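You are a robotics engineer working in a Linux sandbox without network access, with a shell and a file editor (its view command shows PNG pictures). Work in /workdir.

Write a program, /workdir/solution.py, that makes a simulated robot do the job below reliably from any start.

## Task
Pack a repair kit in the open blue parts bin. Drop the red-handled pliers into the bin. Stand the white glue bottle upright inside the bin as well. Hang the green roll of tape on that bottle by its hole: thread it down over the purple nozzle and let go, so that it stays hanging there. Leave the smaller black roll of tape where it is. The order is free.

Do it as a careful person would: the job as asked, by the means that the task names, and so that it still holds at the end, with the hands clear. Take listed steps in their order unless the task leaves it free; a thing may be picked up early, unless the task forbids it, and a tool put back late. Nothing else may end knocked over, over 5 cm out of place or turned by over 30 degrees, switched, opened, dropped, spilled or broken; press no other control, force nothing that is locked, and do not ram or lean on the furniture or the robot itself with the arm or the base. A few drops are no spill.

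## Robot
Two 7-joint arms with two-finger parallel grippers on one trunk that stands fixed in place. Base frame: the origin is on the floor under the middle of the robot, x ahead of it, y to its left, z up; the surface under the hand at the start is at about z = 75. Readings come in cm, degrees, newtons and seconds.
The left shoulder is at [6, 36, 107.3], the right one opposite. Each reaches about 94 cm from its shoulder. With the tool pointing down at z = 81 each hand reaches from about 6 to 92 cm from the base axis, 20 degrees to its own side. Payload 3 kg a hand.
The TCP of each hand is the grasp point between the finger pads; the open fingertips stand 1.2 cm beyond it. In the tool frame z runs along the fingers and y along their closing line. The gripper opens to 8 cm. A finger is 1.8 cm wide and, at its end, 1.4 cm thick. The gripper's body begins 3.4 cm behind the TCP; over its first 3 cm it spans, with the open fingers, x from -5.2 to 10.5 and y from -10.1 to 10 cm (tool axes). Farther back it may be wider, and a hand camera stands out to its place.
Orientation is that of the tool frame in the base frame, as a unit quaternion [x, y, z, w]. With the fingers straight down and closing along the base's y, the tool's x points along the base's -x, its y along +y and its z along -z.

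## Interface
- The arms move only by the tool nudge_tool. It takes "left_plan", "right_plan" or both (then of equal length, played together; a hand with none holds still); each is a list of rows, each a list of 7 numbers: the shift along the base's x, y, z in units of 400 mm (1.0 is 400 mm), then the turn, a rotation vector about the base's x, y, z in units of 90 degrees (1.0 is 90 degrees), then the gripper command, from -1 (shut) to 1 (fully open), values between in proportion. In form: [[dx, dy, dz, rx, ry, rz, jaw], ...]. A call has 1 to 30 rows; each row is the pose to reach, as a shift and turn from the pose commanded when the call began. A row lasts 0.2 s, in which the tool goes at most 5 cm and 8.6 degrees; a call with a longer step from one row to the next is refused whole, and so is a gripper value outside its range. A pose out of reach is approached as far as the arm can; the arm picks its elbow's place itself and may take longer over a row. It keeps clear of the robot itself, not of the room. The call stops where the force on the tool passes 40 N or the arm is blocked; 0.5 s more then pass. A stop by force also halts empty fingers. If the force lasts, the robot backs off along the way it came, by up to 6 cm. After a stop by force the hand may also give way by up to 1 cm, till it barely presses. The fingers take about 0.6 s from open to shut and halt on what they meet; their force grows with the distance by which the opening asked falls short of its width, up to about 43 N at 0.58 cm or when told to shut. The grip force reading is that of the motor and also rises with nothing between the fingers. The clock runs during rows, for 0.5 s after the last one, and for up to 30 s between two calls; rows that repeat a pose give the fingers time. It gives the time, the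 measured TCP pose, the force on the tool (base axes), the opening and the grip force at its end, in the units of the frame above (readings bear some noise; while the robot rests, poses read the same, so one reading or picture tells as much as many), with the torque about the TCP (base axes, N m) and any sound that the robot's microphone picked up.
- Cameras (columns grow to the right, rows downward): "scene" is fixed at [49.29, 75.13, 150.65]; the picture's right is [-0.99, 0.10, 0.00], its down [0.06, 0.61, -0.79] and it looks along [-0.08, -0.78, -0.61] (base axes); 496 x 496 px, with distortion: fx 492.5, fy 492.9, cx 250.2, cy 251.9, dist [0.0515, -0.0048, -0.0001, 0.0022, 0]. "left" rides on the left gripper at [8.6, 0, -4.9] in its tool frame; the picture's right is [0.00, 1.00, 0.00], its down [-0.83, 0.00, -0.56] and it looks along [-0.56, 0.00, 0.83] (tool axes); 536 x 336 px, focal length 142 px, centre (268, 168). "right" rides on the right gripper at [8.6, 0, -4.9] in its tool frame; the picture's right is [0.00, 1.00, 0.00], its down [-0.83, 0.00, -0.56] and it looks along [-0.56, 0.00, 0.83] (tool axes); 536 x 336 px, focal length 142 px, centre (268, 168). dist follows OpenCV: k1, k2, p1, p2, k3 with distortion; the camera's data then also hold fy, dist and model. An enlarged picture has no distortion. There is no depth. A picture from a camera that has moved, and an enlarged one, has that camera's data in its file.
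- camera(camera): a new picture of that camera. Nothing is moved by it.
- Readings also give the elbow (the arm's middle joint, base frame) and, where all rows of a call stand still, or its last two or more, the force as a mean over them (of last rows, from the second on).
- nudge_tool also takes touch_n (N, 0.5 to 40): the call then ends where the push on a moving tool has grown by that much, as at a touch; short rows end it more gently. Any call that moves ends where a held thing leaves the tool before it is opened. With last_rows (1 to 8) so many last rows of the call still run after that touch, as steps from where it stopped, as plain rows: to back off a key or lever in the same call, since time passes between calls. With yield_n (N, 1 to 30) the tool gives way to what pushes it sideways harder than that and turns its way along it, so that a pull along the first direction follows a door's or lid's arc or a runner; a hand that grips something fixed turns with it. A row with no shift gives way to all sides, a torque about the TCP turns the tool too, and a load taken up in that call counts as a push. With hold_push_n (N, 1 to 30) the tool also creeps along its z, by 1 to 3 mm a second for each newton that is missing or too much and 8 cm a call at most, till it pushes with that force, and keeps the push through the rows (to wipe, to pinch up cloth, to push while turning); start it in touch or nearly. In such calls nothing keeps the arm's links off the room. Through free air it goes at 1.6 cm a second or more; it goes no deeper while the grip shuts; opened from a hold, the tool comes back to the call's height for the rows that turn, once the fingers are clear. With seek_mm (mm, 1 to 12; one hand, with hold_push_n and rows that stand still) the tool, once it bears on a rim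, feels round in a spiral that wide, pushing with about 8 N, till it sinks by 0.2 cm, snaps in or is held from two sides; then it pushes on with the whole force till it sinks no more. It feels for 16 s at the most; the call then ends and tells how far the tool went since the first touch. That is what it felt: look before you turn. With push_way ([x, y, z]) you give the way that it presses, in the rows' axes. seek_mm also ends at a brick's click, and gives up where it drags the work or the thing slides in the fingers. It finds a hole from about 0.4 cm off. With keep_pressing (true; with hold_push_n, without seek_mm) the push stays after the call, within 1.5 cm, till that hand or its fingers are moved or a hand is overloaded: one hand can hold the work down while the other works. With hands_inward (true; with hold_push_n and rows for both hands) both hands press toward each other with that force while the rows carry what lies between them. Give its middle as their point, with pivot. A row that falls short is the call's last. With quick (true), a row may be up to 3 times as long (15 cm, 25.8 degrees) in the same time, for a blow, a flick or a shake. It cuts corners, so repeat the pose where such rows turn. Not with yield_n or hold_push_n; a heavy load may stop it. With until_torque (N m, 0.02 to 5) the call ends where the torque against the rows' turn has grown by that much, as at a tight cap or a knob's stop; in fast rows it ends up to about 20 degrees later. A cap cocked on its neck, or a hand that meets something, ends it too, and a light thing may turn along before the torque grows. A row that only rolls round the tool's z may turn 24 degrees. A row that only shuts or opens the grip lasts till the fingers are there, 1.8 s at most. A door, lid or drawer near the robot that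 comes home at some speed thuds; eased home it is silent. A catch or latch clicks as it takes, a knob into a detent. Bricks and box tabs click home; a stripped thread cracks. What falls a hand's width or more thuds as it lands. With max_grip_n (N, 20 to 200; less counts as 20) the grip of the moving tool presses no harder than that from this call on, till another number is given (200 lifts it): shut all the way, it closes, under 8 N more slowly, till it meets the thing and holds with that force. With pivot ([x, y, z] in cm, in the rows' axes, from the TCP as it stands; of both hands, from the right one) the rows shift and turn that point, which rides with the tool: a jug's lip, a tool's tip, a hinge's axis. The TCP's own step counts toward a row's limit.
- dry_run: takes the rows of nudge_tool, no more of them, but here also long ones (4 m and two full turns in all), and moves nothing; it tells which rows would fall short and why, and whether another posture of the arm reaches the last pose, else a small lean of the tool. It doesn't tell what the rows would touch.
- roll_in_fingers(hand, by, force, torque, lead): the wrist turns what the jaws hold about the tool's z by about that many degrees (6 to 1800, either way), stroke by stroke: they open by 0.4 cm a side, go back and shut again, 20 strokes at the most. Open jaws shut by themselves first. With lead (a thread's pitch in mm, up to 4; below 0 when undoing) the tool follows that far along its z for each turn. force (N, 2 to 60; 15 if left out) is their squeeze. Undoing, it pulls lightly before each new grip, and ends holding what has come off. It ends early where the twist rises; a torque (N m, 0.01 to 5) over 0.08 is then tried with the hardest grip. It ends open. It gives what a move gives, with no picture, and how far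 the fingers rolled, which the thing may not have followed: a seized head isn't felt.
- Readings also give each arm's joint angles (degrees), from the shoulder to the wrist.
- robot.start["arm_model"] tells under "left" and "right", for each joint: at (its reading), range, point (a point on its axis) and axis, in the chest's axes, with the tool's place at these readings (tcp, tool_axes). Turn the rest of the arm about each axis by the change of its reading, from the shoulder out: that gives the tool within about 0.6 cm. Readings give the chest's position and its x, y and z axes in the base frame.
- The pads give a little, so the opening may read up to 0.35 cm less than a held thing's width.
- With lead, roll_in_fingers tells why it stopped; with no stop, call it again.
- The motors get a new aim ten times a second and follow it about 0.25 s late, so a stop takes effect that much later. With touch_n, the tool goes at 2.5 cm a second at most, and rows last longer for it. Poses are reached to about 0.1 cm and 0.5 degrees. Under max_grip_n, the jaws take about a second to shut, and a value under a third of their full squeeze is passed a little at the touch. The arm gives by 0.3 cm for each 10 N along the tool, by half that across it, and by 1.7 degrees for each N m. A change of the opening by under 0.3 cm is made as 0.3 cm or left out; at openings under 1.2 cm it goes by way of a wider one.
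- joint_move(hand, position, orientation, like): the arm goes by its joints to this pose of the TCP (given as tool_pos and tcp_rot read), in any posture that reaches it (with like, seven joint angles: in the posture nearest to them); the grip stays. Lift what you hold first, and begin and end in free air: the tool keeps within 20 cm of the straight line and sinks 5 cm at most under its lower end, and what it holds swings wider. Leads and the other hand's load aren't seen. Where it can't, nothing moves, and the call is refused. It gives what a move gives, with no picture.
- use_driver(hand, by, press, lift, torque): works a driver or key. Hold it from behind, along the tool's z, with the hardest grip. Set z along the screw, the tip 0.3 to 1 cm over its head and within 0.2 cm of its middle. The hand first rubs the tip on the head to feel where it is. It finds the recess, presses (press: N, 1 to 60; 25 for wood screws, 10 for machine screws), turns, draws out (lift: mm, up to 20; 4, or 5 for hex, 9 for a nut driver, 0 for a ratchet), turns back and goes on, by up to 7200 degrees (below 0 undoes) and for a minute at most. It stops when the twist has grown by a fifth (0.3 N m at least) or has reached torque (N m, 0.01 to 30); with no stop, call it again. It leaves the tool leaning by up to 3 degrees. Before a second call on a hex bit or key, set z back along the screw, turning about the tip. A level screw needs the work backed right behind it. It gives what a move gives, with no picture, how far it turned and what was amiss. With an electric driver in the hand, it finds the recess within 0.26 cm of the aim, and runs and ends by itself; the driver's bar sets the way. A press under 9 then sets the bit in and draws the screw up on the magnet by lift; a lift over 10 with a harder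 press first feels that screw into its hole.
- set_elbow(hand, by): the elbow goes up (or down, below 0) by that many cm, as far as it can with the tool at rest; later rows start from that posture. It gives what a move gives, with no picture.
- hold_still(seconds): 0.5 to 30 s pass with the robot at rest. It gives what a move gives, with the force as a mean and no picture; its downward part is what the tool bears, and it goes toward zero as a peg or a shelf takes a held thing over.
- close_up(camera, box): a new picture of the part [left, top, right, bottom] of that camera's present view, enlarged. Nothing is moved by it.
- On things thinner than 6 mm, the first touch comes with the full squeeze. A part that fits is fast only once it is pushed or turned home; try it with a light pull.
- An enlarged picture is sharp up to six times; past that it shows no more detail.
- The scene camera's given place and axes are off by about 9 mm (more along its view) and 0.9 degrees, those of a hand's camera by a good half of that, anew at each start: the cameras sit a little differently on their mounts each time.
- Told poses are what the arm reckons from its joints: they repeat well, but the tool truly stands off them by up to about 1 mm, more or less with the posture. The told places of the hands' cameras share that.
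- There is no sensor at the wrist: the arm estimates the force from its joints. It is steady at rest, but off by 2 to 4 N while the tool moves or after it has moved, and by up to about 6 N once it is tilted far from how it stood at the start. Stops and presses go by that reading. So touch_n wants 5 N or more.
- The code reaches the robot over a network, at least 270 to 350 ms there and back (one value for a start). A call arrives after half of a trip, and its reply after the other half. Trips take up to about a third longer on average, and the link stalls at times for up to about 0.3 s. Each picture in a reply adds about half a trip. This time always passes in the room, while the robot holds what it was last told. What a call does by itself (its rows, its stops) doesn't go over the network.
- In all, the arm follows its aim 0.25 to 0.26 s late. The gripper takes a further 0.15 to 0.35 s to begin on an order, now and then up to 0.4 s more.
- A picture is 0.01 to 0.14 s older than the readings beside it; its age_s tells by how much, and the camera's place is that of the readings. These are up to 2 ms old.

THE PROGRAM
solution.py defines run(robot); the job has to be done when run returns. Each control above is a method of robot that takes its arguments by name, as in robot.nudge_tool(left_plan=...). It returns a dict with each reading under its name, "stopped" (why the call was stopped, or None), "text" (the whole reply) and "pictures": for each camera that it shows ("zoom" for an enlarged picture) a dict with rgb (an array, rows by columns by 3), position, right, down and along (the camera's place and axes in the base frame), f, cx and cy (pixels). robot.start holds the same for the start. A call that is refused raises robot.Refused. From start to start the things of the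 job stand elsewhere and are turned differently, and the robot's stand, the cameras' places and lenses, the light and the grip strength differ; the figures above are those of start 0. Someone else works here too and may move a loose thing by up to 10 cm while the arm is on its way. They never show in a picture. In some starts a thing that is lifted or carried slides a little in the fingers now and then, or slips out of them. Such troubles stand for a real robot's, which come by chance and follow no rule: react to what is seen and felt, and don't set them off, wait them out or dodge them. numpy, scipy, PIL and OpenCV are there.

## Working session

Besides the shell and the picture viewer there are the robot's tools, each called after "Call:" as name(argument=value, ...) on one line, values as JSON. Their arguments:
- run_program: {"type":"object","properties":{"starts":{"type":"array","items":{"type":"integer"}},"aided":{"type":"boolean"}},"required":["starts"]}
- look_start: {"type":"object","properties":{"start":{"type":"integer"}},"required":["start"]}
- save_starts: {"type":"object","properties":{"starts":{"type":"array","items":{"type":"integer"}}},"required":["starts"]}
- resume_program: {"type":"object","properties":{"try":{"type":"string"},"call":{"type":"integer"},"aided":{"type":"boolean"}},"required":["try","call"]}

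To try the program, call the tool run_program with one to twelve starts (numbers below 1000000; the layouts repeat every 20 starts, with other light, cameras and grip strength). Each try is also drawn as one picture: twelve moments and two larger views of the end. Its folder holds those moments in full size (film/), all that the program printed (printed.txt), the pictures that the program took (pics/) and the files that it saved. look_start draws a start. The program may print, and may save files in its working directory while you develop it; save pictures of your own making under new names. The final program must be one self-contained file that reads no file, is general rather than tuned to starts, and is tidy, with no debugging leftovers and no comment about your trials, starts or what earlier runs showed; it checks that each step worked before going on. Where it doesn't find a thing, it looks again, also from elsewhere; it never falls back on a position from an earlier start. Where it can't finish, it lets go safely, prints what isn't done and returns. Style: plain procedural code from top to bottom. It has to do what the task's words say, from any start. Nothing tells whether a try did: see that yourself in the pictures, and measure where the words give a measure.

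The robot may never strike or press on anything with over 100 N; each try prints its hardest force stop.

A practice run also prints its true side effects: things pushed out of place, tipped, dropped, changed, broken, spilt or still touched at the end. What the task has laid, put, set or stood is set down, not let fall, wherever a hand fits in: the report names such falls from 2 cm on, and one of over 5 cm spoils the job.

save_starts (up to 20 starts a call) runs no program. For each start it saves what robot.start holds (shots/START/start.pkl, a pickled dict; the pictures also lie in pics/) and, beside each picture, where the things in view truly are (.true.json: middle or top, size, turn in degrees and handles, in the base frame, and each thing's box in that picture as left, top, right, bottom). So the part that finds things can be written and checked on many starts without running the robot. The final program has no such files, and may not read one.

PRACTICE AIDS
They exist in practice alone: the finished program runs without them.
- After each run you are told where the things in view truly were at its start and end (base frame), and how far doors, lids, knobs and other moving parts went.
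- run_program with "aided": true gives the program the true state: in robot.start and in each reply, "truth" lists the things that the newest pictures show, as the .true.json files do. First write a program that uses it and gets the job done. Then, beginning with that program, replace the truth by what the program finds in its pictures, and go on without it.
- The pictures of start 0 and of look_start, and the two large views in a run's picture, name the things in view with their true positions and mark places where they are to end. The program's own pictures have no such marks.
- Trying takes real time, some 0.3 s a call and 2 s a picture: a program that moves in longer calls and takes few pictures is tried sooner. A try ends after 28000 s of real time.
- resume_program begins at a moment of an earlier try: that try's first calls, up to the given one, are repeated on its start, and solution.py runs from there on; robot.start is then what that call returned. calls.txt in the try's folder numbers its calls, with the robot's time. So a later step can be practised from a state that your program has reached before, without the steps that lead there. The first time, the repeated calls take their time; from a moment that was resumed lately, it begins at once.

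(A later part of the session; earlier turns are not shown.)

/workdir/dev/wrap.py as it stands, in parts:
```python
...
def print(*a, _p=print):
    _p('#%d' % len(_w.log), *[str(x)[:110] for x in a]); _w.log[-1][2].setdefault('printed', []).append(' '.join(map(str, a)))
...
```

Call:
run_program(starts=[11010,12111,13212,14313,15414,16515,17616,18717,19818,20919])

```text
start 11010: the program ran to its end; ended at 208 s after 131 calls; force stops 0; side effects: none; picture: runs/019_start11010/film.png
truly, at the start (base frame, cm): pliers middle [74.9, -31.6, 75.6], turned -90.0 degrees; glue bottle middle [31.3, -25.6, 83.7], turned 70.0 degrees; insulating tape middle [45.4, -29.6, 75.9], turned 51.0 degrees; brake knob middle [56.6, -37.6, 90.9], turned to -0.0 degrees (shut -120.0, open 120.0); steering rate knob middle [57.8, -35.7, 91.9], turned to -0.0 degrees (shut -120.0, open 120.0); steering trim knob middle [58.9, -33.8, 92.9], turned to -0.0 degrees (shut -120.0, open 120.0); throttle rate knob middle [59.4, -36.7, 91.9], turned to -0.0 degrees (shut -120.0, open 120.0); throttle trim knob middle [60.6, -34.7, 92.9], turned to -0.0 degrees (shut -120.0, open 120.0); shock absorber middle [91.8, 0.0, 98.0], turned -2.0 degrees; shock absorber middle [92.4, -2.1, 98.0], turned 1.0 degrees; 34 mm spur gear middle [92.0, 5.2, 97.7], turned -89.0 degrees; insulating tape roll middle [32.0, -44.0, 77.1], turned -90.0 degrees; micro servo middle [92.1, 10.9, 97.9], turned -91.0 degrees; shock absorber middle [92.3, -10.0, 98.0], turned 2.0 degrees; 36 mm spur gear middle [92.1, -0.8, 93.5], turned -89.0 degrees; transmitter middle [60.5, -33.0, 84.6], turned -121.0 degrees
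truly, at the end (base frame, cm): pliers middle [40.0, 4.5, 76.0], turned -46.0 degrees; parts bin top [37.6, 4.8, 75.4], turned -98.0 degrees; glue bottle middle [33.0, 7.3, 84.1], turned 150.0 degrees; insulating tape middle [33.1, 7.4, 88.4], turned 110.0 degrees; parts bin middle [37.6, 4.8, 81.2], turned -98.0 degrees; pliers handle middle [41.1, 0.9, 76.0], turned to -0.0 degrees (shut 0.0, open 19.0); green label pack middle [53.5, 13.0, 75.8], turned -90.0 degrees; green pack lead middle [53.4, 22.5, 75.3]; gold label pack middle [59.0, 13.0, 75.8], turned -90.0 degrees; gold pack lead middle [58.9, 22.5, 75.3]; load test key middle [70.7, 17.5, 77.8], slid to -0.0 (shut 0.0, open 0.2)
truly, parts that move: brake knob turns from -120 (shut) to 120 (open) degrees: -0 at the start, -0 to -0 on the way, -0 at the end; steering rate knob turns from -120 (shut) to 120 (open) degrees: -0 at the start, -0 to -0 on the way, -0 at the end; steering trim knob turns from -120 (shut) to 120 (open) degrees: -0 at the start, -0 to -0 on the way, -0 at the end; throttle rate knob turns from -120 (shut) to 120 (open) degrees: -0 at the start, -0 to -0 on the way, -0 at the end; throttle trim knob turns from -120 (shut) to 120 (open) degrees: -0 at the start, -0 to -0 on the way, -0 at the end; steering wheel turns from 0 (shut) to 35 (open) degrees: -0 at the start, -0 to -0 on the way, -0 at the end; load test key slides from 0 (shut) to 2 (open) mm: -0 at the start, -0 to -0 on the way, -0 at the end; throttle trigger turns from 0 (shut) to 22 (open) degrees: 0 at the start, 0 to 0 on the way, 0 at the end

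start 12111: the program ran to its end; ended at 217 s after 121 calls; force stops 0; side effects: none; picture: runs/019_start12111/film.png
truly, at the start (base frame, cm): pliers middle [79.9, -26.6, 75.6], turned -90.0 degrees; parts bin top [42.9, 30.1, 75.4], turned 171.0 degrees; glue bottle middle [50.7, -1.2, 83.7], turned -141.0 degrees; insulating tape middle [40.4, -23.0, 75.9], turned -81.0 degrees; steering wheel middle [69.6, -27.5, 90.2], turned to -0.0 degrees (shut 0.0, open 35.0); throttle trigger middle [66.9, -25.7, 87.1], turned to 0.0 degrees (shut 0.0, open 22.0); transmitter middle [65.5, -28.1, 84.6], turned -121.0 degrees; micro servo middle [97.1, 15.9, 97.9], turned -91.0 degrees; insulating tape roll middle [40.5, -28.9, 77.1], turned -90.0 degrees; 36 mm spur gear middle [96.8, 22.2, 93.5], turned -89.0 degrees; charger start key middle [76.9, 37.3, 80.0], slid to -0.0 (shut 0.0, open 0.2); left cabinet top row first drawer middle [100.6, 22.0, 98.5], slid to 0.0 (shut 0.0, open 10.5); 34 mm spur gear middle [97.0, 10.2, 97.7], turned -89.0 degrees; load test key middle [75.7, 22.5, 77.8], slid to -0.0 (shut 0.0, open 0.2); gold pack lead middle [64.0, 27.5, 75.3]; charge current dial middle [76.9, 41.8, 80.6], turned to -0.0 degrees (shut -60.0, open 60.0)
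truly, at the end (base frame, cm): pliers middle [41.7, 33.9, 76.0], turned -2.0 degrees; parts bin top [42.9, 30.1, 75.4], turned 171.0 degrees; glue bottle middle [43.0, 24.1, 84.1], turned -151.0 degrees; insulating tape middle [43.0, 24.1, 88.4], turned 80.0 degrees; parts bin middle [42.9, 30.1, 81.2], turned 171.0 degrees; pliers handle middle [45.0, 32.0, 76.0], turned to -0.0 degrees (shut 0.0, open 19.0); green label pack middle [58.5, 18.0, 75.8], turned -90.0 degrees; green pack lead middle [58.5, 27.5, 75.3]; green pack plug middle [58.8, 33.0, 75.3], turned 4.0 degrees; gold label pack middle [64.0, 18.0, 75.8], turned -90.0 degrees; gold pack lead middle [64.0, 27.5, 75.3]; gold pack plug middle [64.3, 33.0, 75.3], turned 4.0 degrees
truly, parts that move: steering wheel turns from 0 (shut) to 35 (open) degrees: -0 at the start, -0 to -0 on the way, -0 at the end; throttle trigger turns from 0 (shut) to 22 (open) degrees: 0 at the start, 0 to 0 on the way, 0 at the end; charger start key slides from 0 (shut) to 2 (open) mm: -0 at the start, -0 to -0 on the way, -0 at the end; left cabinet top row first drawer slides from 0 (shut) to 105 (open) mm: 0 at the start, 0 to 0 on the way, 0 at the end; load test key slides from 0 (shut) to 2 (open) mm: -0 at the start, -0 to -0 on the way, -0 at the end; charge current dial turns from -60 (shut) to 60 (open) degrees: -0 at the start, -0 to -0 on the way, -0 at the end; top amber parts case right latch turns from 0 (shut) to 90 (open) degrees: -0 at the start, -0 to -0 on the way, -0 at the end; card flap turns from -15 (shut) to 120 (open) degrees: -0 at the start, -0 to -0 on the way, -0 at the end

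start 13212: the program ran to its end; ended at 216 s after 131 calls; force stops 0; side effects: none; picture: runs/019_start13212/film.png
truly, at the start (base frame, cm): pliers middle [79.9, -26.6, 75.6], turned -90.0 degrees; parts bin top [37.2, 12.7, 75.4], turned 159.0 degrees; glue bottle middle [51.4, -10.2, 83.7], turned -87.0 degrees; insulating tape middle [43.7, -20.4, 75.9], turned 71.0 degrees; steering trim knob middle [63.9, -28.8, 92.9], turned to -0.0 degrees (shut -120.0, open 120.0); steering rate knob middle [62.8, -30.7, 91.9], turned to -0.0 degrees (shut -120.0, open 120.0); throttle trim knob middle [65.6, -29.7, 92.9], turned to -0.0 degrees (shut -120.0, open 120.0); brake knob middle [61.6, -32.6, 90.9], turned to -0.0 degrees (shut -120.0, open 120.0); throttle rate knob middle [64.4, -31.7, 91.9], turned to -0.0 degrees (shut -120.0, open 120.0); steering wheel middle [69.6, -27.5, 90.2], turned to -0.0 degrees (shut 0.0, open 35.0); throttle trigger middle [66.9, -25.6, 87.1], turned to 0.0 degrees (shut 0.0, open 22.0); transmitter middle [65.5, -28.0, 84.6], turned -121.0 degrees; green label pack middle [58.5, 18.0, 75.8], turned -90.0 degrees; parts bin middle [37.2, 12.7, 81.2], turned 159.0 degrees; gold label pack middle [64.0, 18.0, 75.8], turned -90.0 degrees; green pack lead middle [58.4, 27.5, 75.3]
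truly, at the end (base frame, cm): pliers middle [37.7, 15.6, 76.0], turned 23.0 degrees; parts bin top [37.2, 12.7, 75.4], turned 159.0 degrees; glue bottle middle [33.1, 8.8, 84.1], turned -114.0 degrees; insulating tape middle [33.0, 8.9, 88.4], turned 56.0 degrees; parts bin middle [37.2, 12.7, 81.2], turned 159.0 degrees; pliers handle middle [41.4, 15.4, 76.0], turned to -0.0 degrees (shut 0.0, open 19.0); green label pack middle [58.5, 18.0, 75.8], turned -90.0 degrees; gold label pack middle [64.0, 18.0, 75.8], turned -90.0 degrees; green pack lead middle [58.4, 27.5, 75.3]; receiver middle [59.1, -11.7, 75.7], turned -78.0 degrees; gold pack lead middle [63.9, 27.5, 75.3]; throttle lead middle [64.7, -10.5, 77.5]; speed controller middle [67.5, -5.4, 75.6], turned -93.0 degrees; servo lead middle [62.7, -13.4, 76.1]; steering servo middle [60.3, -15.5, 75.7], turned -68.0 degrees; switch lead middle [67.2, -9.3, 75.5]
truly, parts that move: steering trim knob turns from -120 (shut) to 120 (open) degrees: -0 at the start, -0 to -0 on the way, -0 at the end; steering rate knob turns from -120 (shut) to 120 (open) degrees: -0 at the start, -0 to -0 on the way, -0 at the end; throttle trim knob turns from -120 (shut) to 120 (open) degrees: -0 at the start, -0 to -0 on the way, -0 at the end; brake knob turns from -120 (shut) to 120 (open) degrees: -0 at the start, -0 to -0 on the way, -0 at the end; throttle rate knob turns from -120 (shut) to 120 (open) degrees: -0 at the start, -0 to -0 on the way, -0 at the end; steering wheel turns from 0 (shut) to 35 (open) degrees: -0 at the start, -0 to -0 on the way, -0 at the end; throttle trigger turns from 0 (shut) to 22 (open) degrees: 0 at the start, 0 to 0 on the way, 0 at the end; top amber parts case right latch turns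 from 0 (shut) to 90 (open) degrees: -0 at the start, -0 to -0 on the way, -0 at the end

start 14313: the program ran to its end; ended at 202 s after 121 calls; force stops 0; side effects: none; picture: runs/019_start14313/film.png
truly, at the start (base frame, cm): pliers middle [84.9, -21.6, 75.6], turned -90.0 degrees; parts bin top [44.1, 11.8, 75.4], turned 113.0 degrees; glue bottle middle [34.9, -22.3, 83.7], turned 50.0 degrees; insulating tape middle [48.6, -23.9, 75.9], turned 116.0 degrees; parts bin middle [44.1, 11.8, 81.2], turned 113.0 degrees; insulating tape roll middle [45.5, -42.8, 77.1], turned -90.0 degrees; transmitter middle [70.5, -23.0, 84.6], turned -121.0 degrees; steering wheel middle [74.6, -22.5, 90.2], turned to -0.0 degrees (shut 0.0, open 35.0); receiver middle [64.1, -6.7, 75.7], turned -78.0 degrees; throttle lead middle [69.7, -5.5, 77.5]; steering servo middle [65.3, -10.5, 75.7], turned -68.0 degrees; servo lead middle [67.7, -8.4, 76.1]; green label pack middle [63.5, 23.0, 75.8], turned -90.0 degrees; fresh cell middle [65.0, -54.1, 75.9], turned -90.0 degrees
truly, at the end (base frame, cm): pliers middle [46.1, 15.2, 76.0], turned -72.0 degrees; parts bin top [44.1, 11.8, 75.4], turned 113.0 degrees; glue bottle middle [39.4, 8.8, 84.1], turned 70.0 degrees; insulating tape middle [39.4, 8.7, 88.4], turned 77.0 degrees; parts bin middle [44.1, 11.8, 81.2], turned 113.0 degrees; pliers handle middle [45.5, 11.5, 76.0], turned to -0.0 degrees (shut 0.0, open 19.0); receiver middle [64.1, -6.7, 75.7], turned -78.0 degrees; green label pack middle [63.5, 23.0, 75.8], turned -90.0 degrees; throttle lead middle [69.7, -5.5, 77.5]; steering servo middle [65.3, -10.5, 75.7], turned -68.0 degrees; servo lead middle [67.7, -8.4,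 76.1]; speed controller middle [72.5, -0.4, 75.6], turned -93.0 degrees; gold label pack middle [69.0, 23.0, 75.8], turned -90.0 degrees; red motor wire middle [74.1, -0.9, 76.5]; switch box middle [70.8, -6.9, 75.4], turned -74.0 degrees; switch lead middle [72.2, -4.3, 75.5]
truly, parts that move: steering wheel turns from 0 (shut) to 35 (open) degrees: -0 at the start, -0 to -0 on the way, -0 at the end; top amber parts case right latch turns from 0 (shut) to 90 (open) degrees: -0 at the start, -0 to -0 on the way, -0 at the end; card flap turns from -15 (shut) to 120 (open) degrees: -0 at the start, -0 to -0 on the way, -0 at the end; middle amber parts case right latch turns from 0 (shut) to 90 (open) degrees: -0 at the start, -0 to -0 on the way, -0 at the end; pliers handle turns from 0 (shut) to 19 (open) degrees: -0 at the start, -0 to -0 on the way, -0 at the end; upper clear parts case left latch turns from 0 (shut) to 90 (open) degrees: -0 at the start, -0 to -0 on the way, -0 at the end; lower clear parts case left latch turns from 0 (shut) to 90 (open) degrees: -0 at the start, -0 to -0 on the way, -0 at the end; throttle rate knob turns from -120 (shut) to 120 (open) degrees: -0 at the start, -0 to -0 on the way, -0 at the end

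start 15414: the program ran to its end; ended at 246 s after 135 calls; force stops 0; side effects: none; picture: runs/019_start15414/film.png
truly, at the start (base frame, cm): pliers middle [84.9, -21.6, 75.6], turned -90.0 degrees; parts bin top [46.1, 20.9, 75.4], turned 82.0 degrees; glue bottle middle [56.7, 1.4, 83.7], turned 19.0 degrees; insulating tape middle [54.3, -15.4, 75.9], turned -38.0 degrees; steering wheel middle [74.6, -22.5, 90.2], turned to -0.0 degrees (shut 0.0, open 35.0); transmitter middle [70.5, -23.1, 84.6], turned -121.0 degrees; parts bin middle [46.1, 20.9, 81.2], turned 82.0 degrees; bind loop middle [67.6, -6.2, 78.3]; steering servo middle [65.3, -10.6, 75.7], turned -68.0 degrees; bind plug middle [65.8, -6.4, 76.7], turned -78.0 degrees; servo lead middle [67.7, -8.4, 76.1]; throttle lead middle [69.7, -5.5, 77.5]; receiver middle [64.1, -6.7, 75.7], turned -78.0 degrees; green label pack middle [63.5, 23.0, 75.8], turned -90.0 degrees; switch box middle [70.8, -6.9, 75.4], turned -74.0 degrees; spare bind plug middle [74.9, -10.5, 75.1], turned 158.0 degrees
truly, at the end (base frame, cm): pliers middle [49.4, 23.6, 76.0], turned -90.0 degrees; parts bin top [46.1, 20.9, 75.4], turned 82.0 degrees; glue bottle middle [41.0, 19.9, 84.1], turned -1.0 degrees; insulating tape middle [41.0, 20.0, 88.4], turned -38.0 degrees; parts bin middle [46.1, 20.9, 81.2], turned 82.0 degrees; pliers handle middle [47.7, 20.2, 76.0], turned to -0.0 degrees (shut 0.0, open 19.0); green label pack middle [63.5, 23.0, 75.8], turned -90.0 degrees; gold label pack middle [69.0, 23.0, 75.8], turned -90.0 degrees; green pack lead middle [63.5, 32.5, 75.3]; green pack plug middle [63.8, 38.0, 75.3], turned 4.0 degrees; gold pack lead middle [69.0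, 32.5, 75.3]; gold pack plug middle [69.3, 38.0, 75.3], turned 4.0 degrees; bind loop middle [67.6, -6.2, 78.3]; bind plug middle [65.8, -6.4, 76.7], turned -78.0 degrees; receiver middle [64.1, -6.7, 75.7], turned -78.0 degrees; throttle lead middle [69.7, -5.5, 77.5]
truly, parts that move: steering wheel turns from 0 (shut) to 35 (open) degrees: -0 at the start, -0 to -0 on the way, -0 at the end; top amber parts case right latch turns from 0 (shut) to 90 (open) degrees: -0 at the start, -0 to -0 on the way, -0 at the end; card flap turns from -15 (shut) to 120 (open) degrees: -0 at the start, -0 to -0 on the way, -0 at the end; middle amber parts case right latch turns from 0 (shut) to 90 (open) degrees: -0 at the start, -0 to -0 on the way, -0 at the end; pliers handle turns from 0 (shut) to 19 (open) degrees: -0 at the start, -0 to -0 on the way, -0 at the end; upper clear parts case left latch turns from 0 (shut) to 90 (open) degrees: -0 at the start, -0 to -0 on the way, -0 at the end; lower clear parts case left latch turns from 0 (shut) to 90 (open) degrees: -0 at the start, -0 to -0 on the way, -0 at the end; throttle trim knob turns from -120 (shut) to 120 (open) degrees: -0 at the start, -0 to -0 on the way, -0 at the end

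start 16515: the program ran to its end; ended at 284 s after 167 calls; force stops 0; side effects: none; picture: runs/019_start16515/film.png
truly, at the start (base frame, cm): pliers middle [84.9, -31.6, 75.6], turned -90.0 degrees; parts bin top [47.0, 8.4, 75.4], turned -41.0 degrees; glue bottle middle [51.4, -40.5, 83.7], turned 120.0 degrees; insulating tape middle [36.4, -42.1, 75.9], turned -139.0 degrees; parts bin middle [47.0, 8.4, 81.2], turned -41.0 degrees; insulating tape roll middle [45.5, -55.6, 77.1], turned -90.0 degrees
truly, at the end (base frame, cm): pliers middle [46.3, 12.7, 76.0], turned -35.0 degrees; parts bin top [47.0, 8.4, 75.4], turned -41.0 degrees; glue bottle middle [45.2, 3.3, 84.1], turned 61.0 degrees; insulating tape middle [45.1, 3.4, 88.4], turned -38.0 degrees; parts bin middle [47.0, 8.4, 81.2], turned -41.0 degrees; pliers handle middle [48.0, 9.4, 76.0], turned to -0.0 degrees (shut 0.0, open 19.0); green label pack middle [63.5, 13.0, 75.8], turned -90.0 degrees; green pack lead middle [63.4, 22.5, 75.3]; gold label pack middle [69.0, 13.0, 75.8], turned -90.0 degrees; green pack plug middle [63.8, 28.0, 75.3], turned 4.0 degrees; gold pack lead middle [68.9, 22.5, 75.3]
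truly, parts that move: throttle trigger turns from 0 (shut) to 22 (open) degrees: 0 at the start, 0 to 0 on the way, 0 at the end; steering wheel turns from 0 (shut) to 35 (open) degrees: -0 at the start, -0 to -0 on the way, -0 at the end; card flap turns from -15 (shut) to 120 (open) degrees: -0 at the start, -0 to -0 on the way, -0 at the end; top amber parts case right latch turns from 0 (shut) to 90 (open) degrees: -0 at the start, -0 to -0 on the way, -0 at the end; middle amber parts case right latch turns from 0 (shut) to 90 (open) degrees: -0 at the start, -0 to -0 on the way, -0 at the end; pliers handle turns from 0 (shut) to 19 (open) degrees: -0 at the start, -0 to -0 on the way, -0 at the end; steering trim knob turns from -120 (shut) to 120 (open) degrees: -0 at the start, -0 to -0 on the way, -0 at the end; throttle trim knob turns from -120 (shut) to 120 (open) degrees: -0 at the start, -0 to -0 on the way, -0 at the end
Setback: the tape slipped in the fingers

start 17616: the program ran to its end; ended at 211 s after 121 calls; force stops 0; side effects: none; picture: runs/019_start17616/film.png
truly, at the start (base frame, cm): pliers middle [84.9, -31.6, 75.6], turned -90.0 degrees; parts bin top [46.2, 4.5, 75.4], turned -166.0 degrees; glue bottle middle [42.2, -21.3, 83.7], turned -62.0 degrees; insulating tape middle [45.2, -32.2, 75.9], turned 83.0 degrees; steering rate knob middle [67.7, -35.7, 91.9], turned to -0.0 degrees (shut -120.0, open 120.0); steering trim knob middle [68.9, -33.8, 92.9], turned to -0.0 degrees (shut -120.0, open 120.0); throttle rate knob middle [69.4, -36.7, 91.9], turned to -0.0 degrees (shut -120.0, open 120.0); throttle trim knob middle [70.6, -34.8, 92.9], turned to -0.0 degrees (shut -120.0, open 120.0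); parts bin middle [46.2, 4.5, 81.2], turned -166.0 degrees; steering wheel middle [74.6, -32.5, 90.2], turned to -0.0 degrees (shut 0.0, open 35.0); transmitter middle [70.5, -33.1, 84.6], turned -121.0 degrees; insulating tape roll middle [34.8, -44.0, 77.1], turned -90.0 degrees
truly, at the end (base frame, cm): pliers middle [43.6, 5.7, 76.0], turned 14.0 degrees; parts bin top [46.2, 4.5, 75.4], turned -166.0 degrees; glue bottle middle [49.2, -1.3, 84.1], turned -150.0 degrees; insulating tape middle [49.3, -1.4, 88.4], turned 37.0 degrees; parts bin middle [46.2, 4.5, 81.2], turned -166.0 degrees; pliers handle middle [47.3, 4.9, 76.0], turned to -0.0 degrees (shut 0.0, open 19.0); throttle lead middle [69.7, -15.5, 77.5]; receiver middle [64.1, -16.7, 75.7], turned -78.0 degrees; steering trim knob middle [68.9, -33.8, 92.9], turned to -0.0 degrees (shut -120.0, open 120.0); servo lead middle [67.7, -18.4, 76.1]; speed controller middle [72.5, -10.4, 75.6], turned -93.0 degrees; red motor wire middle [74.1, -11.0, 76.5]; steering servo middle [65.3, -20.6, 75.7], turned -68.0 degrees; green label pack middle [63.5, 13.0, 75.8], turned -90.0 degrees; switch lead middle [72.2, -14.4, 75.5]; controller power lead middle [74.5, -12.0, 76.2]
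truly, parts that move: steering rate knob turns from -120 (shut) to 120 (open) degrees: -0 at the start, -0 to -0 on the way, -0 at the end; steering trim knob turns from -120 (shut) to 120 (open) degrees: -0 at the start, -0 to -0 on the way, -0 at the end; throttle rate knob turns from -120 (shut) to 120 (open) degrees: -0 at the start, -0 to -0 on the way, -0 at the end; throttle trim knob turns from -120 (shut) to 120 (open) degrees: -0 at the start, -0 to -0 on the way, -0 at the end; steering wheel turns from 0 (shut) to 35 (open) degrees: -0 at the start, -0 to -0 on the way, -0 at the end; throttle trigger turns from 0 (shut) to 22 (open) degrees: 0 at the start, 0 to 0 on the way, 0 at the end; top amber parts case right latch turns from 0 (shut) to 90 (open) degrees: -0 at the start, -0 to -0 on the way, -0 at the end; middle amber parts case right latch turns from 0 (shut) to 90 (open) degrees: -0 at the start, -0 to -0 on the way, -0 at the end

start 18717: the program ran to its end; ended at 187 s after 119 calls; force stops 0; side effects: none; picture: runs/019_start18717/film.png
truly, at the start (base frame, cm): pliers middle [79.9, -21.6, 75.6], turned -90.0 degrees; parts bin top [44.6, -3.0, 75.4], turned 165.0 degrees; glue bottle middle [49.0, -26.0, 83.7], turned -76.0 degrees; insulating tape middle [33.2, -36.7, 75.9], turned -3.0 degrees; parts bin middle [44.6, -3.0, 81.2], turned 165.0 degrees; insulating tape roll middle [40.5, -45.4, 77.1], turned -90.0 degrees
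truly, at the end (base frame, cm): pliers middle [44.1, -0.4, 76.0], turned 3.0 degrees; parts bin top [44.6, -3.0, 75.4], turned 165.0 degrees; glue bottle middle [46.1, -9.0, 84.1], turned -115.0 degrees; insulating tape middle [46.1, -9.0, 88.4], turned -43.0 degrees; steering wheel middle [69.6, -22.5, 90.2], turned to -0.0 degrees (shut 0.0, open 35.0); transmitter middle [65.5, -23.1, 84.6], turned -121.0 degrees; parts bin middle [44.6, -3.0, 81.2], turned 165.0 degrees; bind loop middle [62.6, -6.2, 78.3]; bind plug middle [60.8, -6.4, 76.7], turned -78.0 degrees; steering servo middle [60.3, -10.6, 75.7], turned -68.0 degrees; throttle lead middle [64.7, -5.5, 77.5]; receiver middle [59.1, -6.7, 75.7], turned -78.0 degrees; servo lead middle [62.7, -8.4, 76.1]; pliers handle middle [47.5, -1.9, 76.0], turned to -0.0 degrees (shut 0.0, open 19.0); switch box middle [65.8, -6.9, 75.4], turned -74.0 degrees; spare bind loop middle [66.9, -9.3, 75.1]
truly, parts that move: throttle trigger turns from 0 (shut) to 22 (open) degrees: 0 at the start, 0 to 0 on the way, 0 at the end; steering wheel turns from 0 (shut) to 35 (open) degrees: -0 at the start, -0 to -0 on the way, -0 at the end; top amber parts case right latch turns from 0 (shut) to 90 (open) degrees: -0 at the start, -0 to -0 on the way, -0 at the end; middle amber parts case right latch turns from 0 (shut) to 90 (open) degrees: -0 at the start, -0 to -0 on the way, -0 at the end; top amber parts case lid turns from 0 (shut) to 115 (open) degrees: -0 at the start, -0 to -0 on the way, -0 at the end; upper clear parts case left latch turns from 0 (shut) to 90 (open) degrees: -0 at the start, -0 to -0 on the way, -0 at the end; pliers handle turns from 0 (shut) to 19 (open) degrees: -0 at the start, -0 to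 -0 on the way, -0 at the end; lower clear parts case left latch turns from 0 (shut) to 90 (open) degrees: -0 at the start, -0 to -0 on the way, -0 at the end

start 19818: the program ran to its end; ended at 200 s after 121 calls; force stops 0; side effects: none; picture: runs/019_start19818/film.png
truly, at the start (base frame, cm): pliers middle [84.9, -21.6, 75.6], turned -90.0 degrees; parts bin top [50.6, 1.7, 75.4], turned -170.0 degrees; glue bottle middle [38.2, -18.1, 83.7], turned -5.0 degrees; insulating tape middle [38.9, -26.5, 75.9], turned -18.0 degrees; steering wheel middle [74.6, -22.5, 90.2], turned to -0.0 degrees (shut 0.0, open 35.0); transmitter middle [70.5, -23.0, 84.6], turned -121.0 degrees; insulating tape roll middle [45.5, -45.0, 77.1], turned -90.0 degrees; parts bin middle [50.6, 1.7, 81.2], turned -170.0 degrees; bind loop middle [67.6, -6.2, 78.3]; fresh cell middle [65.0, -54.1, 75.9], turned -90.0 degrees; throttle lead middle [69.7, -5.5, 77.5]; bind plug middle [65.8, -6.3, 76.7], turned -78.0 degrees; fresh cell middle [65.0, -56.0, 75.9], turned -90.0 degrees; receiver middle [64.1, -6.7, 75.7], turned -78.0 degrees; cell tray middle [65.0, -57.0, 75.9], turned -90.0 degrees; fresh cell middle [65.0, -57.9, 75.9], turned -90.0 degrees
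truly, at the end (base frame, cm): pliers middle [48.0, 4.5, 76.0], turned 9.0 degrees; parts bin top [50.6, 1.7, 75.4], turned -170.0 degrees; glue bottle middle [52.3, -3.0, 84.1], turned 75.0 degrees; insulating tape middle [52.2, -3.0, 88.4], turned -108.0 degrees; steering wheel middle [74.6, -22.5, 90.2], turned to -0.0 degrees (shut 0.0, open 35.0); parts bin middle [50.6, 1.7, 81.2], turned -170.0 degrees; bind loop middle [67.6, -6.2, 78.3]; transmitter middle [70.5, -23.0, 84.6], turned -121.0 degrees; bind plug middle [65.8, -6.3, 76.7], turned -78.0 degrees; throttle lead middle [69.7, -5.5, 77.5]; receiver middle [64.1, -6.7, 75.7], turned -78.0 degrees; steering servo middle [65.3, -10.5, 75.7], turned -68.0 degrees; servo lead middle [67.7, -8.4, 76.1]; pliers handle middle [51.6, 3.3, 76.0], turned to -0.0 degrees (shut 0.0, open 19.0); switch box middle [70.8, -6.9, 75.4], turned -74.0 degrees; switch lead middle [72.2, -4.3, 75.5]
truly, parts that move: steering wheel turns from 0 (shut) to 35 (open) degrees: -0 at the start, -0 to -0 on the way, -0 at the end; top amber parts case right latch turns from 0 (shut) to 90 (open) degrees: -0 at the start, -0 to -0 on the way, -0 at the end; card flap turns from -15 (shut) to 120 (open) degrees: -0 at the start, -0 to -0 on the way, -0 at the end; middle amber parts case right latch turns from 0 (shut) to 90 (open) degrees: -0 at the start, -0 to -0 on the way, -0 at the end; pliers handle turns from 0 (shut) to 19 (open) degrees: -0 at the start, -0 to -0 on the way, -0 at the end; upper clear parts case left latch turns from 0 (shut) to 90 (open) degrees: -0 at the start, -0 to -0 on the way, -0 at the end; lower clear parts case left latch turns from 0 (shut) to 90 (open) degrees: -0 at the start, -0 to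 -0 on the way, -0 at the end; throttle trim knob turns from -120 (shut) to 120 (open) degrees: -0 at the start, -0 to -0 on the way, -0 at the end

start 20919: the program ran to its end; ended at 199 s after 121 calls; force stops 0; side effects: none; picture: runs/019_start20919/film.png
truly, at the start (base frame, cm): pliers middle [84.9, -31.6, 75.6], turned -90.0 degrees; parts bin top [48.0, 8.5, 75.4], turned 11.0 degrees; glue bottle middle [35.8, -11.0, 83.7], turned -81.0 degrees; insulating tape middle [46.4, -26.0, 75.9], turned 87.0 degrees; insulating tape roll middle [45.5, -33.1, 77.1], turned -90.0 degrees; parts bin middle [48.0, 8.5, 81.2], turned 11.0 degrees; steering wheel middle [74.6, -32.5, 90.2], turned to -0.0 degrees (shut 0.0, open 35.0); throttle trigger middle [71.9, -30.6, 87.1], turned to 0.0 degrees (shut 0.0, open 22.0); green label pack middle [63.5, 13.0, 75.8], turned -90.0 degrees; transmitter middle [70.5, -33.0, 84.6], turned -121.0 degrees; gold label pack middle [69.0, 13.0, 75.8], turned -90.0 degrees
truly, at the end (base frame, cm): pliers middle [45.6, 10.1, 76.0], turned 11.0 degrees; parts bin top [48.0, 8.5, 75.4], turned 11.0 degrees; glue bottle middle [50.5, 3.2, 84.1], turned -121.0 degrees; insulating tape middle [50.5, 3.3, 88.4], turned 36.0 degrees; parts bin middle [48.0, 8.5, 81.2], turned 11.0 degrees; pliers handle middle [49.2, 9.1, 76.0], turned to -0.0 degrees (shut 0.0, open 19.0); green label pack middle [63.5, 13.0, 75.8], turned -90.0 degrees; gold label pack middle [69.0, 13.0, 75.8], turned -90.0 degrees; throttle lead middle [69.7, -15.5, 77.5]; speed controller middle [72.5, -10.4, 75.6], turned -93.0 degrees; red motor wire middle [74.1, -10.9, 76.5]; receiver middle [64.1, -16.7, 75.7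], turned -78.0 degrees; controller power lead middle [74.5, -12.0, 76.2]; green pack lead middle [63.4, 22.5, 75.3]; black motor wire middle [75.6, -10.7, 75.7]; servo lead middle [67.7, -18.4, 76.1]
truly, parts that move: steering wheel turns from 0 (shut) to 35 (open) degrees: -0 at the start, -0 to -0 on the way, -0 at the end; throttle trigger turns from 0 (shut) to 22 (open) degrees: 0 at the start, 0 to 0 on the way, 0 at the end; card flap turns from -15 (shut) to 120 (open) degrees: -0 at the start, -0 to -0 on the way, -0 at the end; top amber parts case right latch turns from 0 (shut) to 90 (open) degrees: -0 at the start, -0 to -0 on the way, -0 at the end; middle amber parts case right latch turns from 0 (shut) to 90 (open) degrees: -0 at the start, -0 to -0 on the way, -0 at the end; pliers handle turns from 0 (shut) to 19 (open) degrees: -0 at the start, -0 to -0 on the way, -0 at the end; steering trim knob turns from -120 (shut) to 120 (open) degrees: -0 at the start, -0 to -0 on the way, -0 at the end; throttle trim knob turns from -120 (shut) to 120 (open) degrees: -0 at the start, -0 to -0 on the way, -0 at the end
```

View /workdir/runs/018_start2201/film.png

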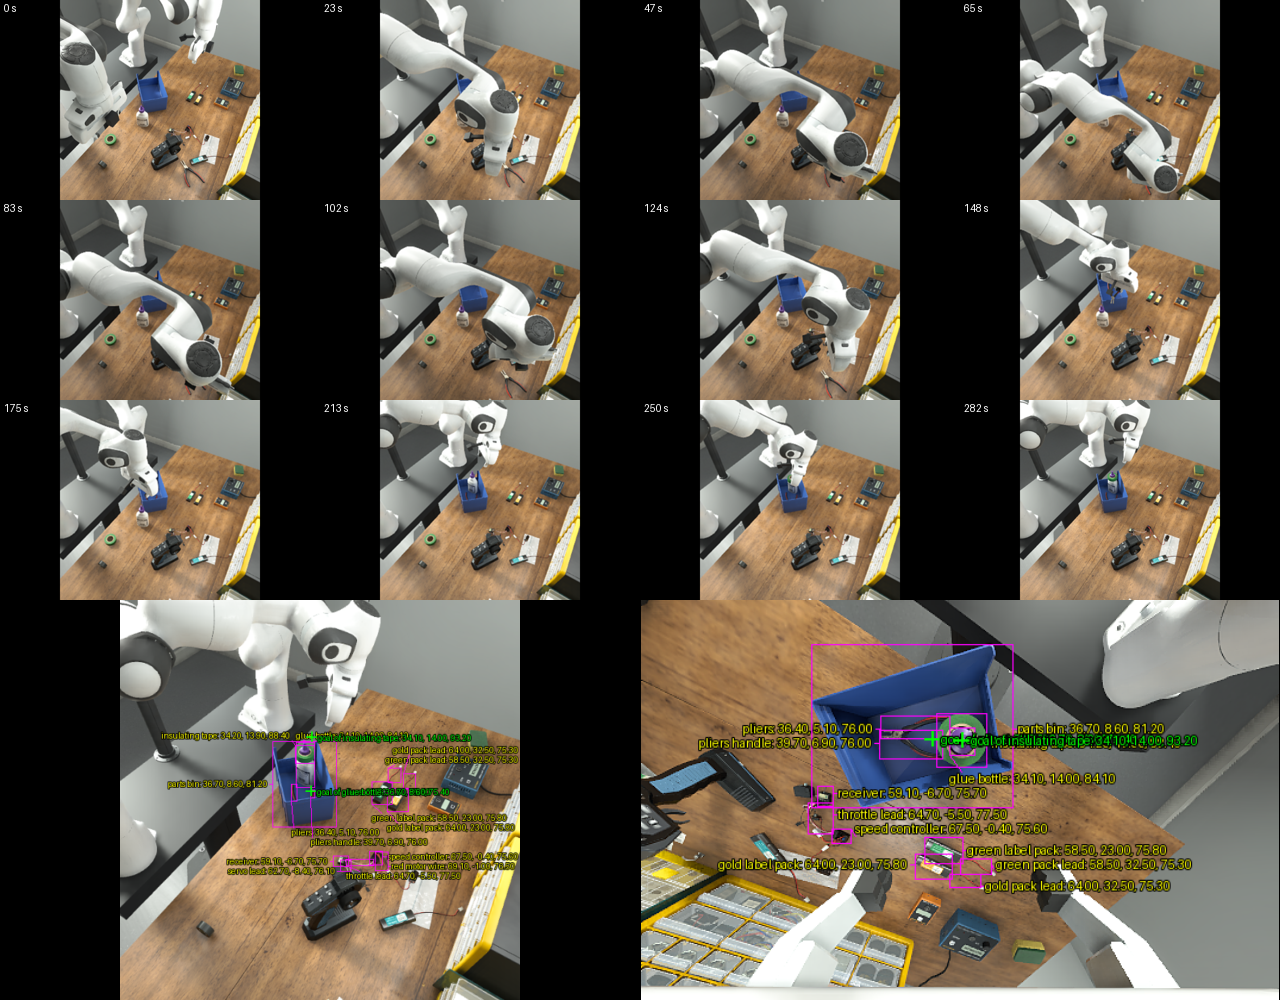

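```bash
cd /workdir; python3 - <<'E'
import glob,cv2,numpy as np,os
runs=sorted(glob.glob('runs/018_*')+glob.glob('runs/019_*'),key=lambda s:int(s.split('start')[1]))
ims=[]
for r in runs:
    p=sorted(glob.glob(r+'/pics/*.png'))
    zs=[x for x in p if 'zoom' in x]
    im=cv2.resize(cv2.imread(zs[-2] if len(zs)>1 else p[-1]),(280,230)); cv2.putText(im,r.split('start')[1],(4,20),0,.7,(0,255,255),2); ims.append(im)
    t=open(r+'/printed.txt').read().strip()
    if t: print(r,repr(t))
cv2.imwrite('/tmp/ends.png',np.vstack([np.hstack(ims[i:i+5]) for i in range(0,20,5)]))
E
cat src/[a-z]_*.py | cmp - solution.py && echo same
```

```text
runs/018_start2201 'Setback: the pliers slipped in the fingers\nSetback: the pliers slipped in the fingers'
runs/018_start8807 'Setback: the pliers slipped in the fingers'
runs/019_start16515 'Setback: the tape slipped in the fingers'
same
```

View /tmp/ends.png

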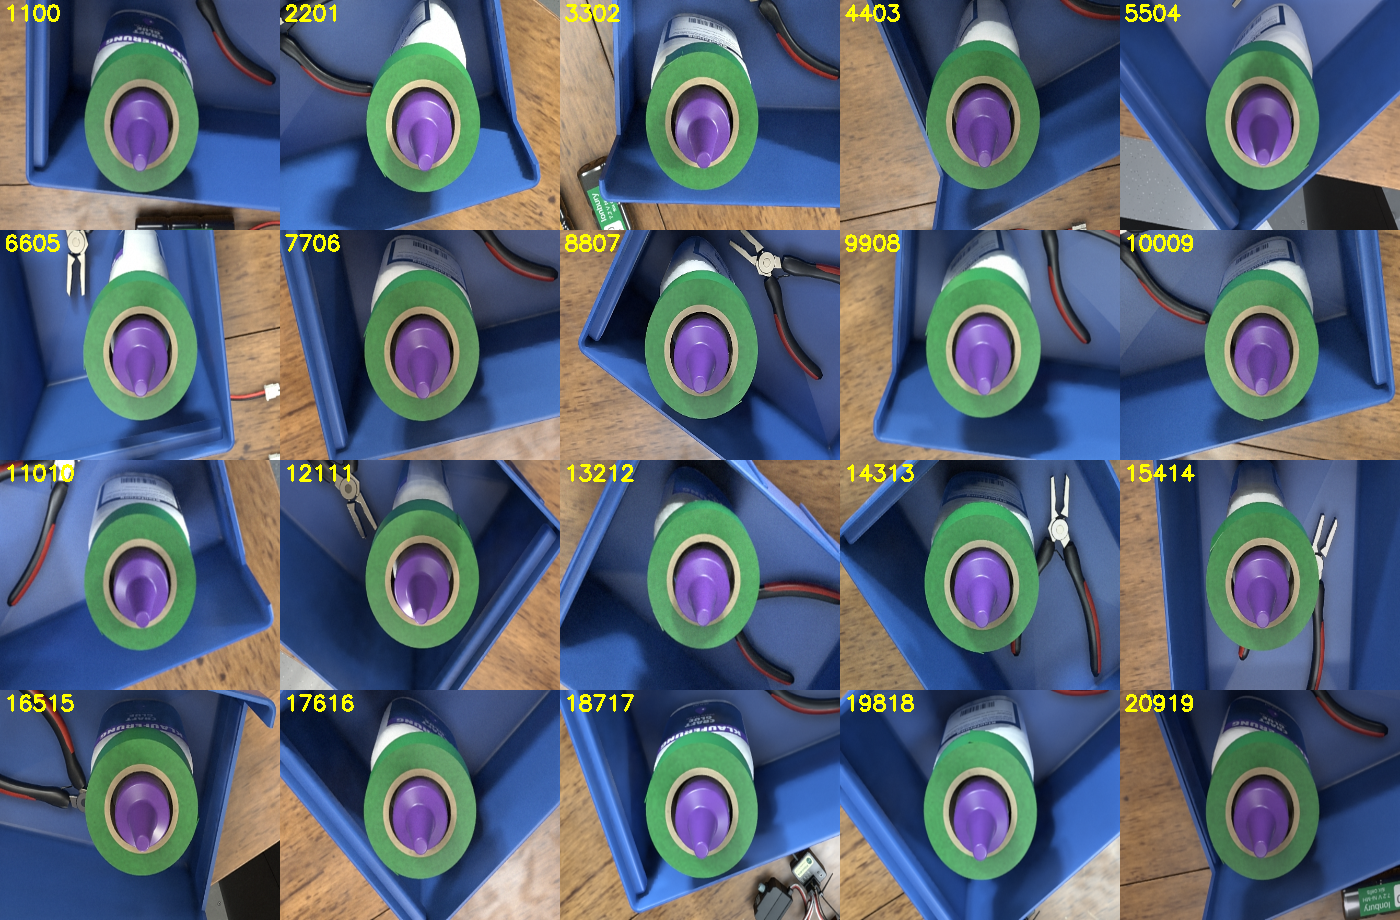

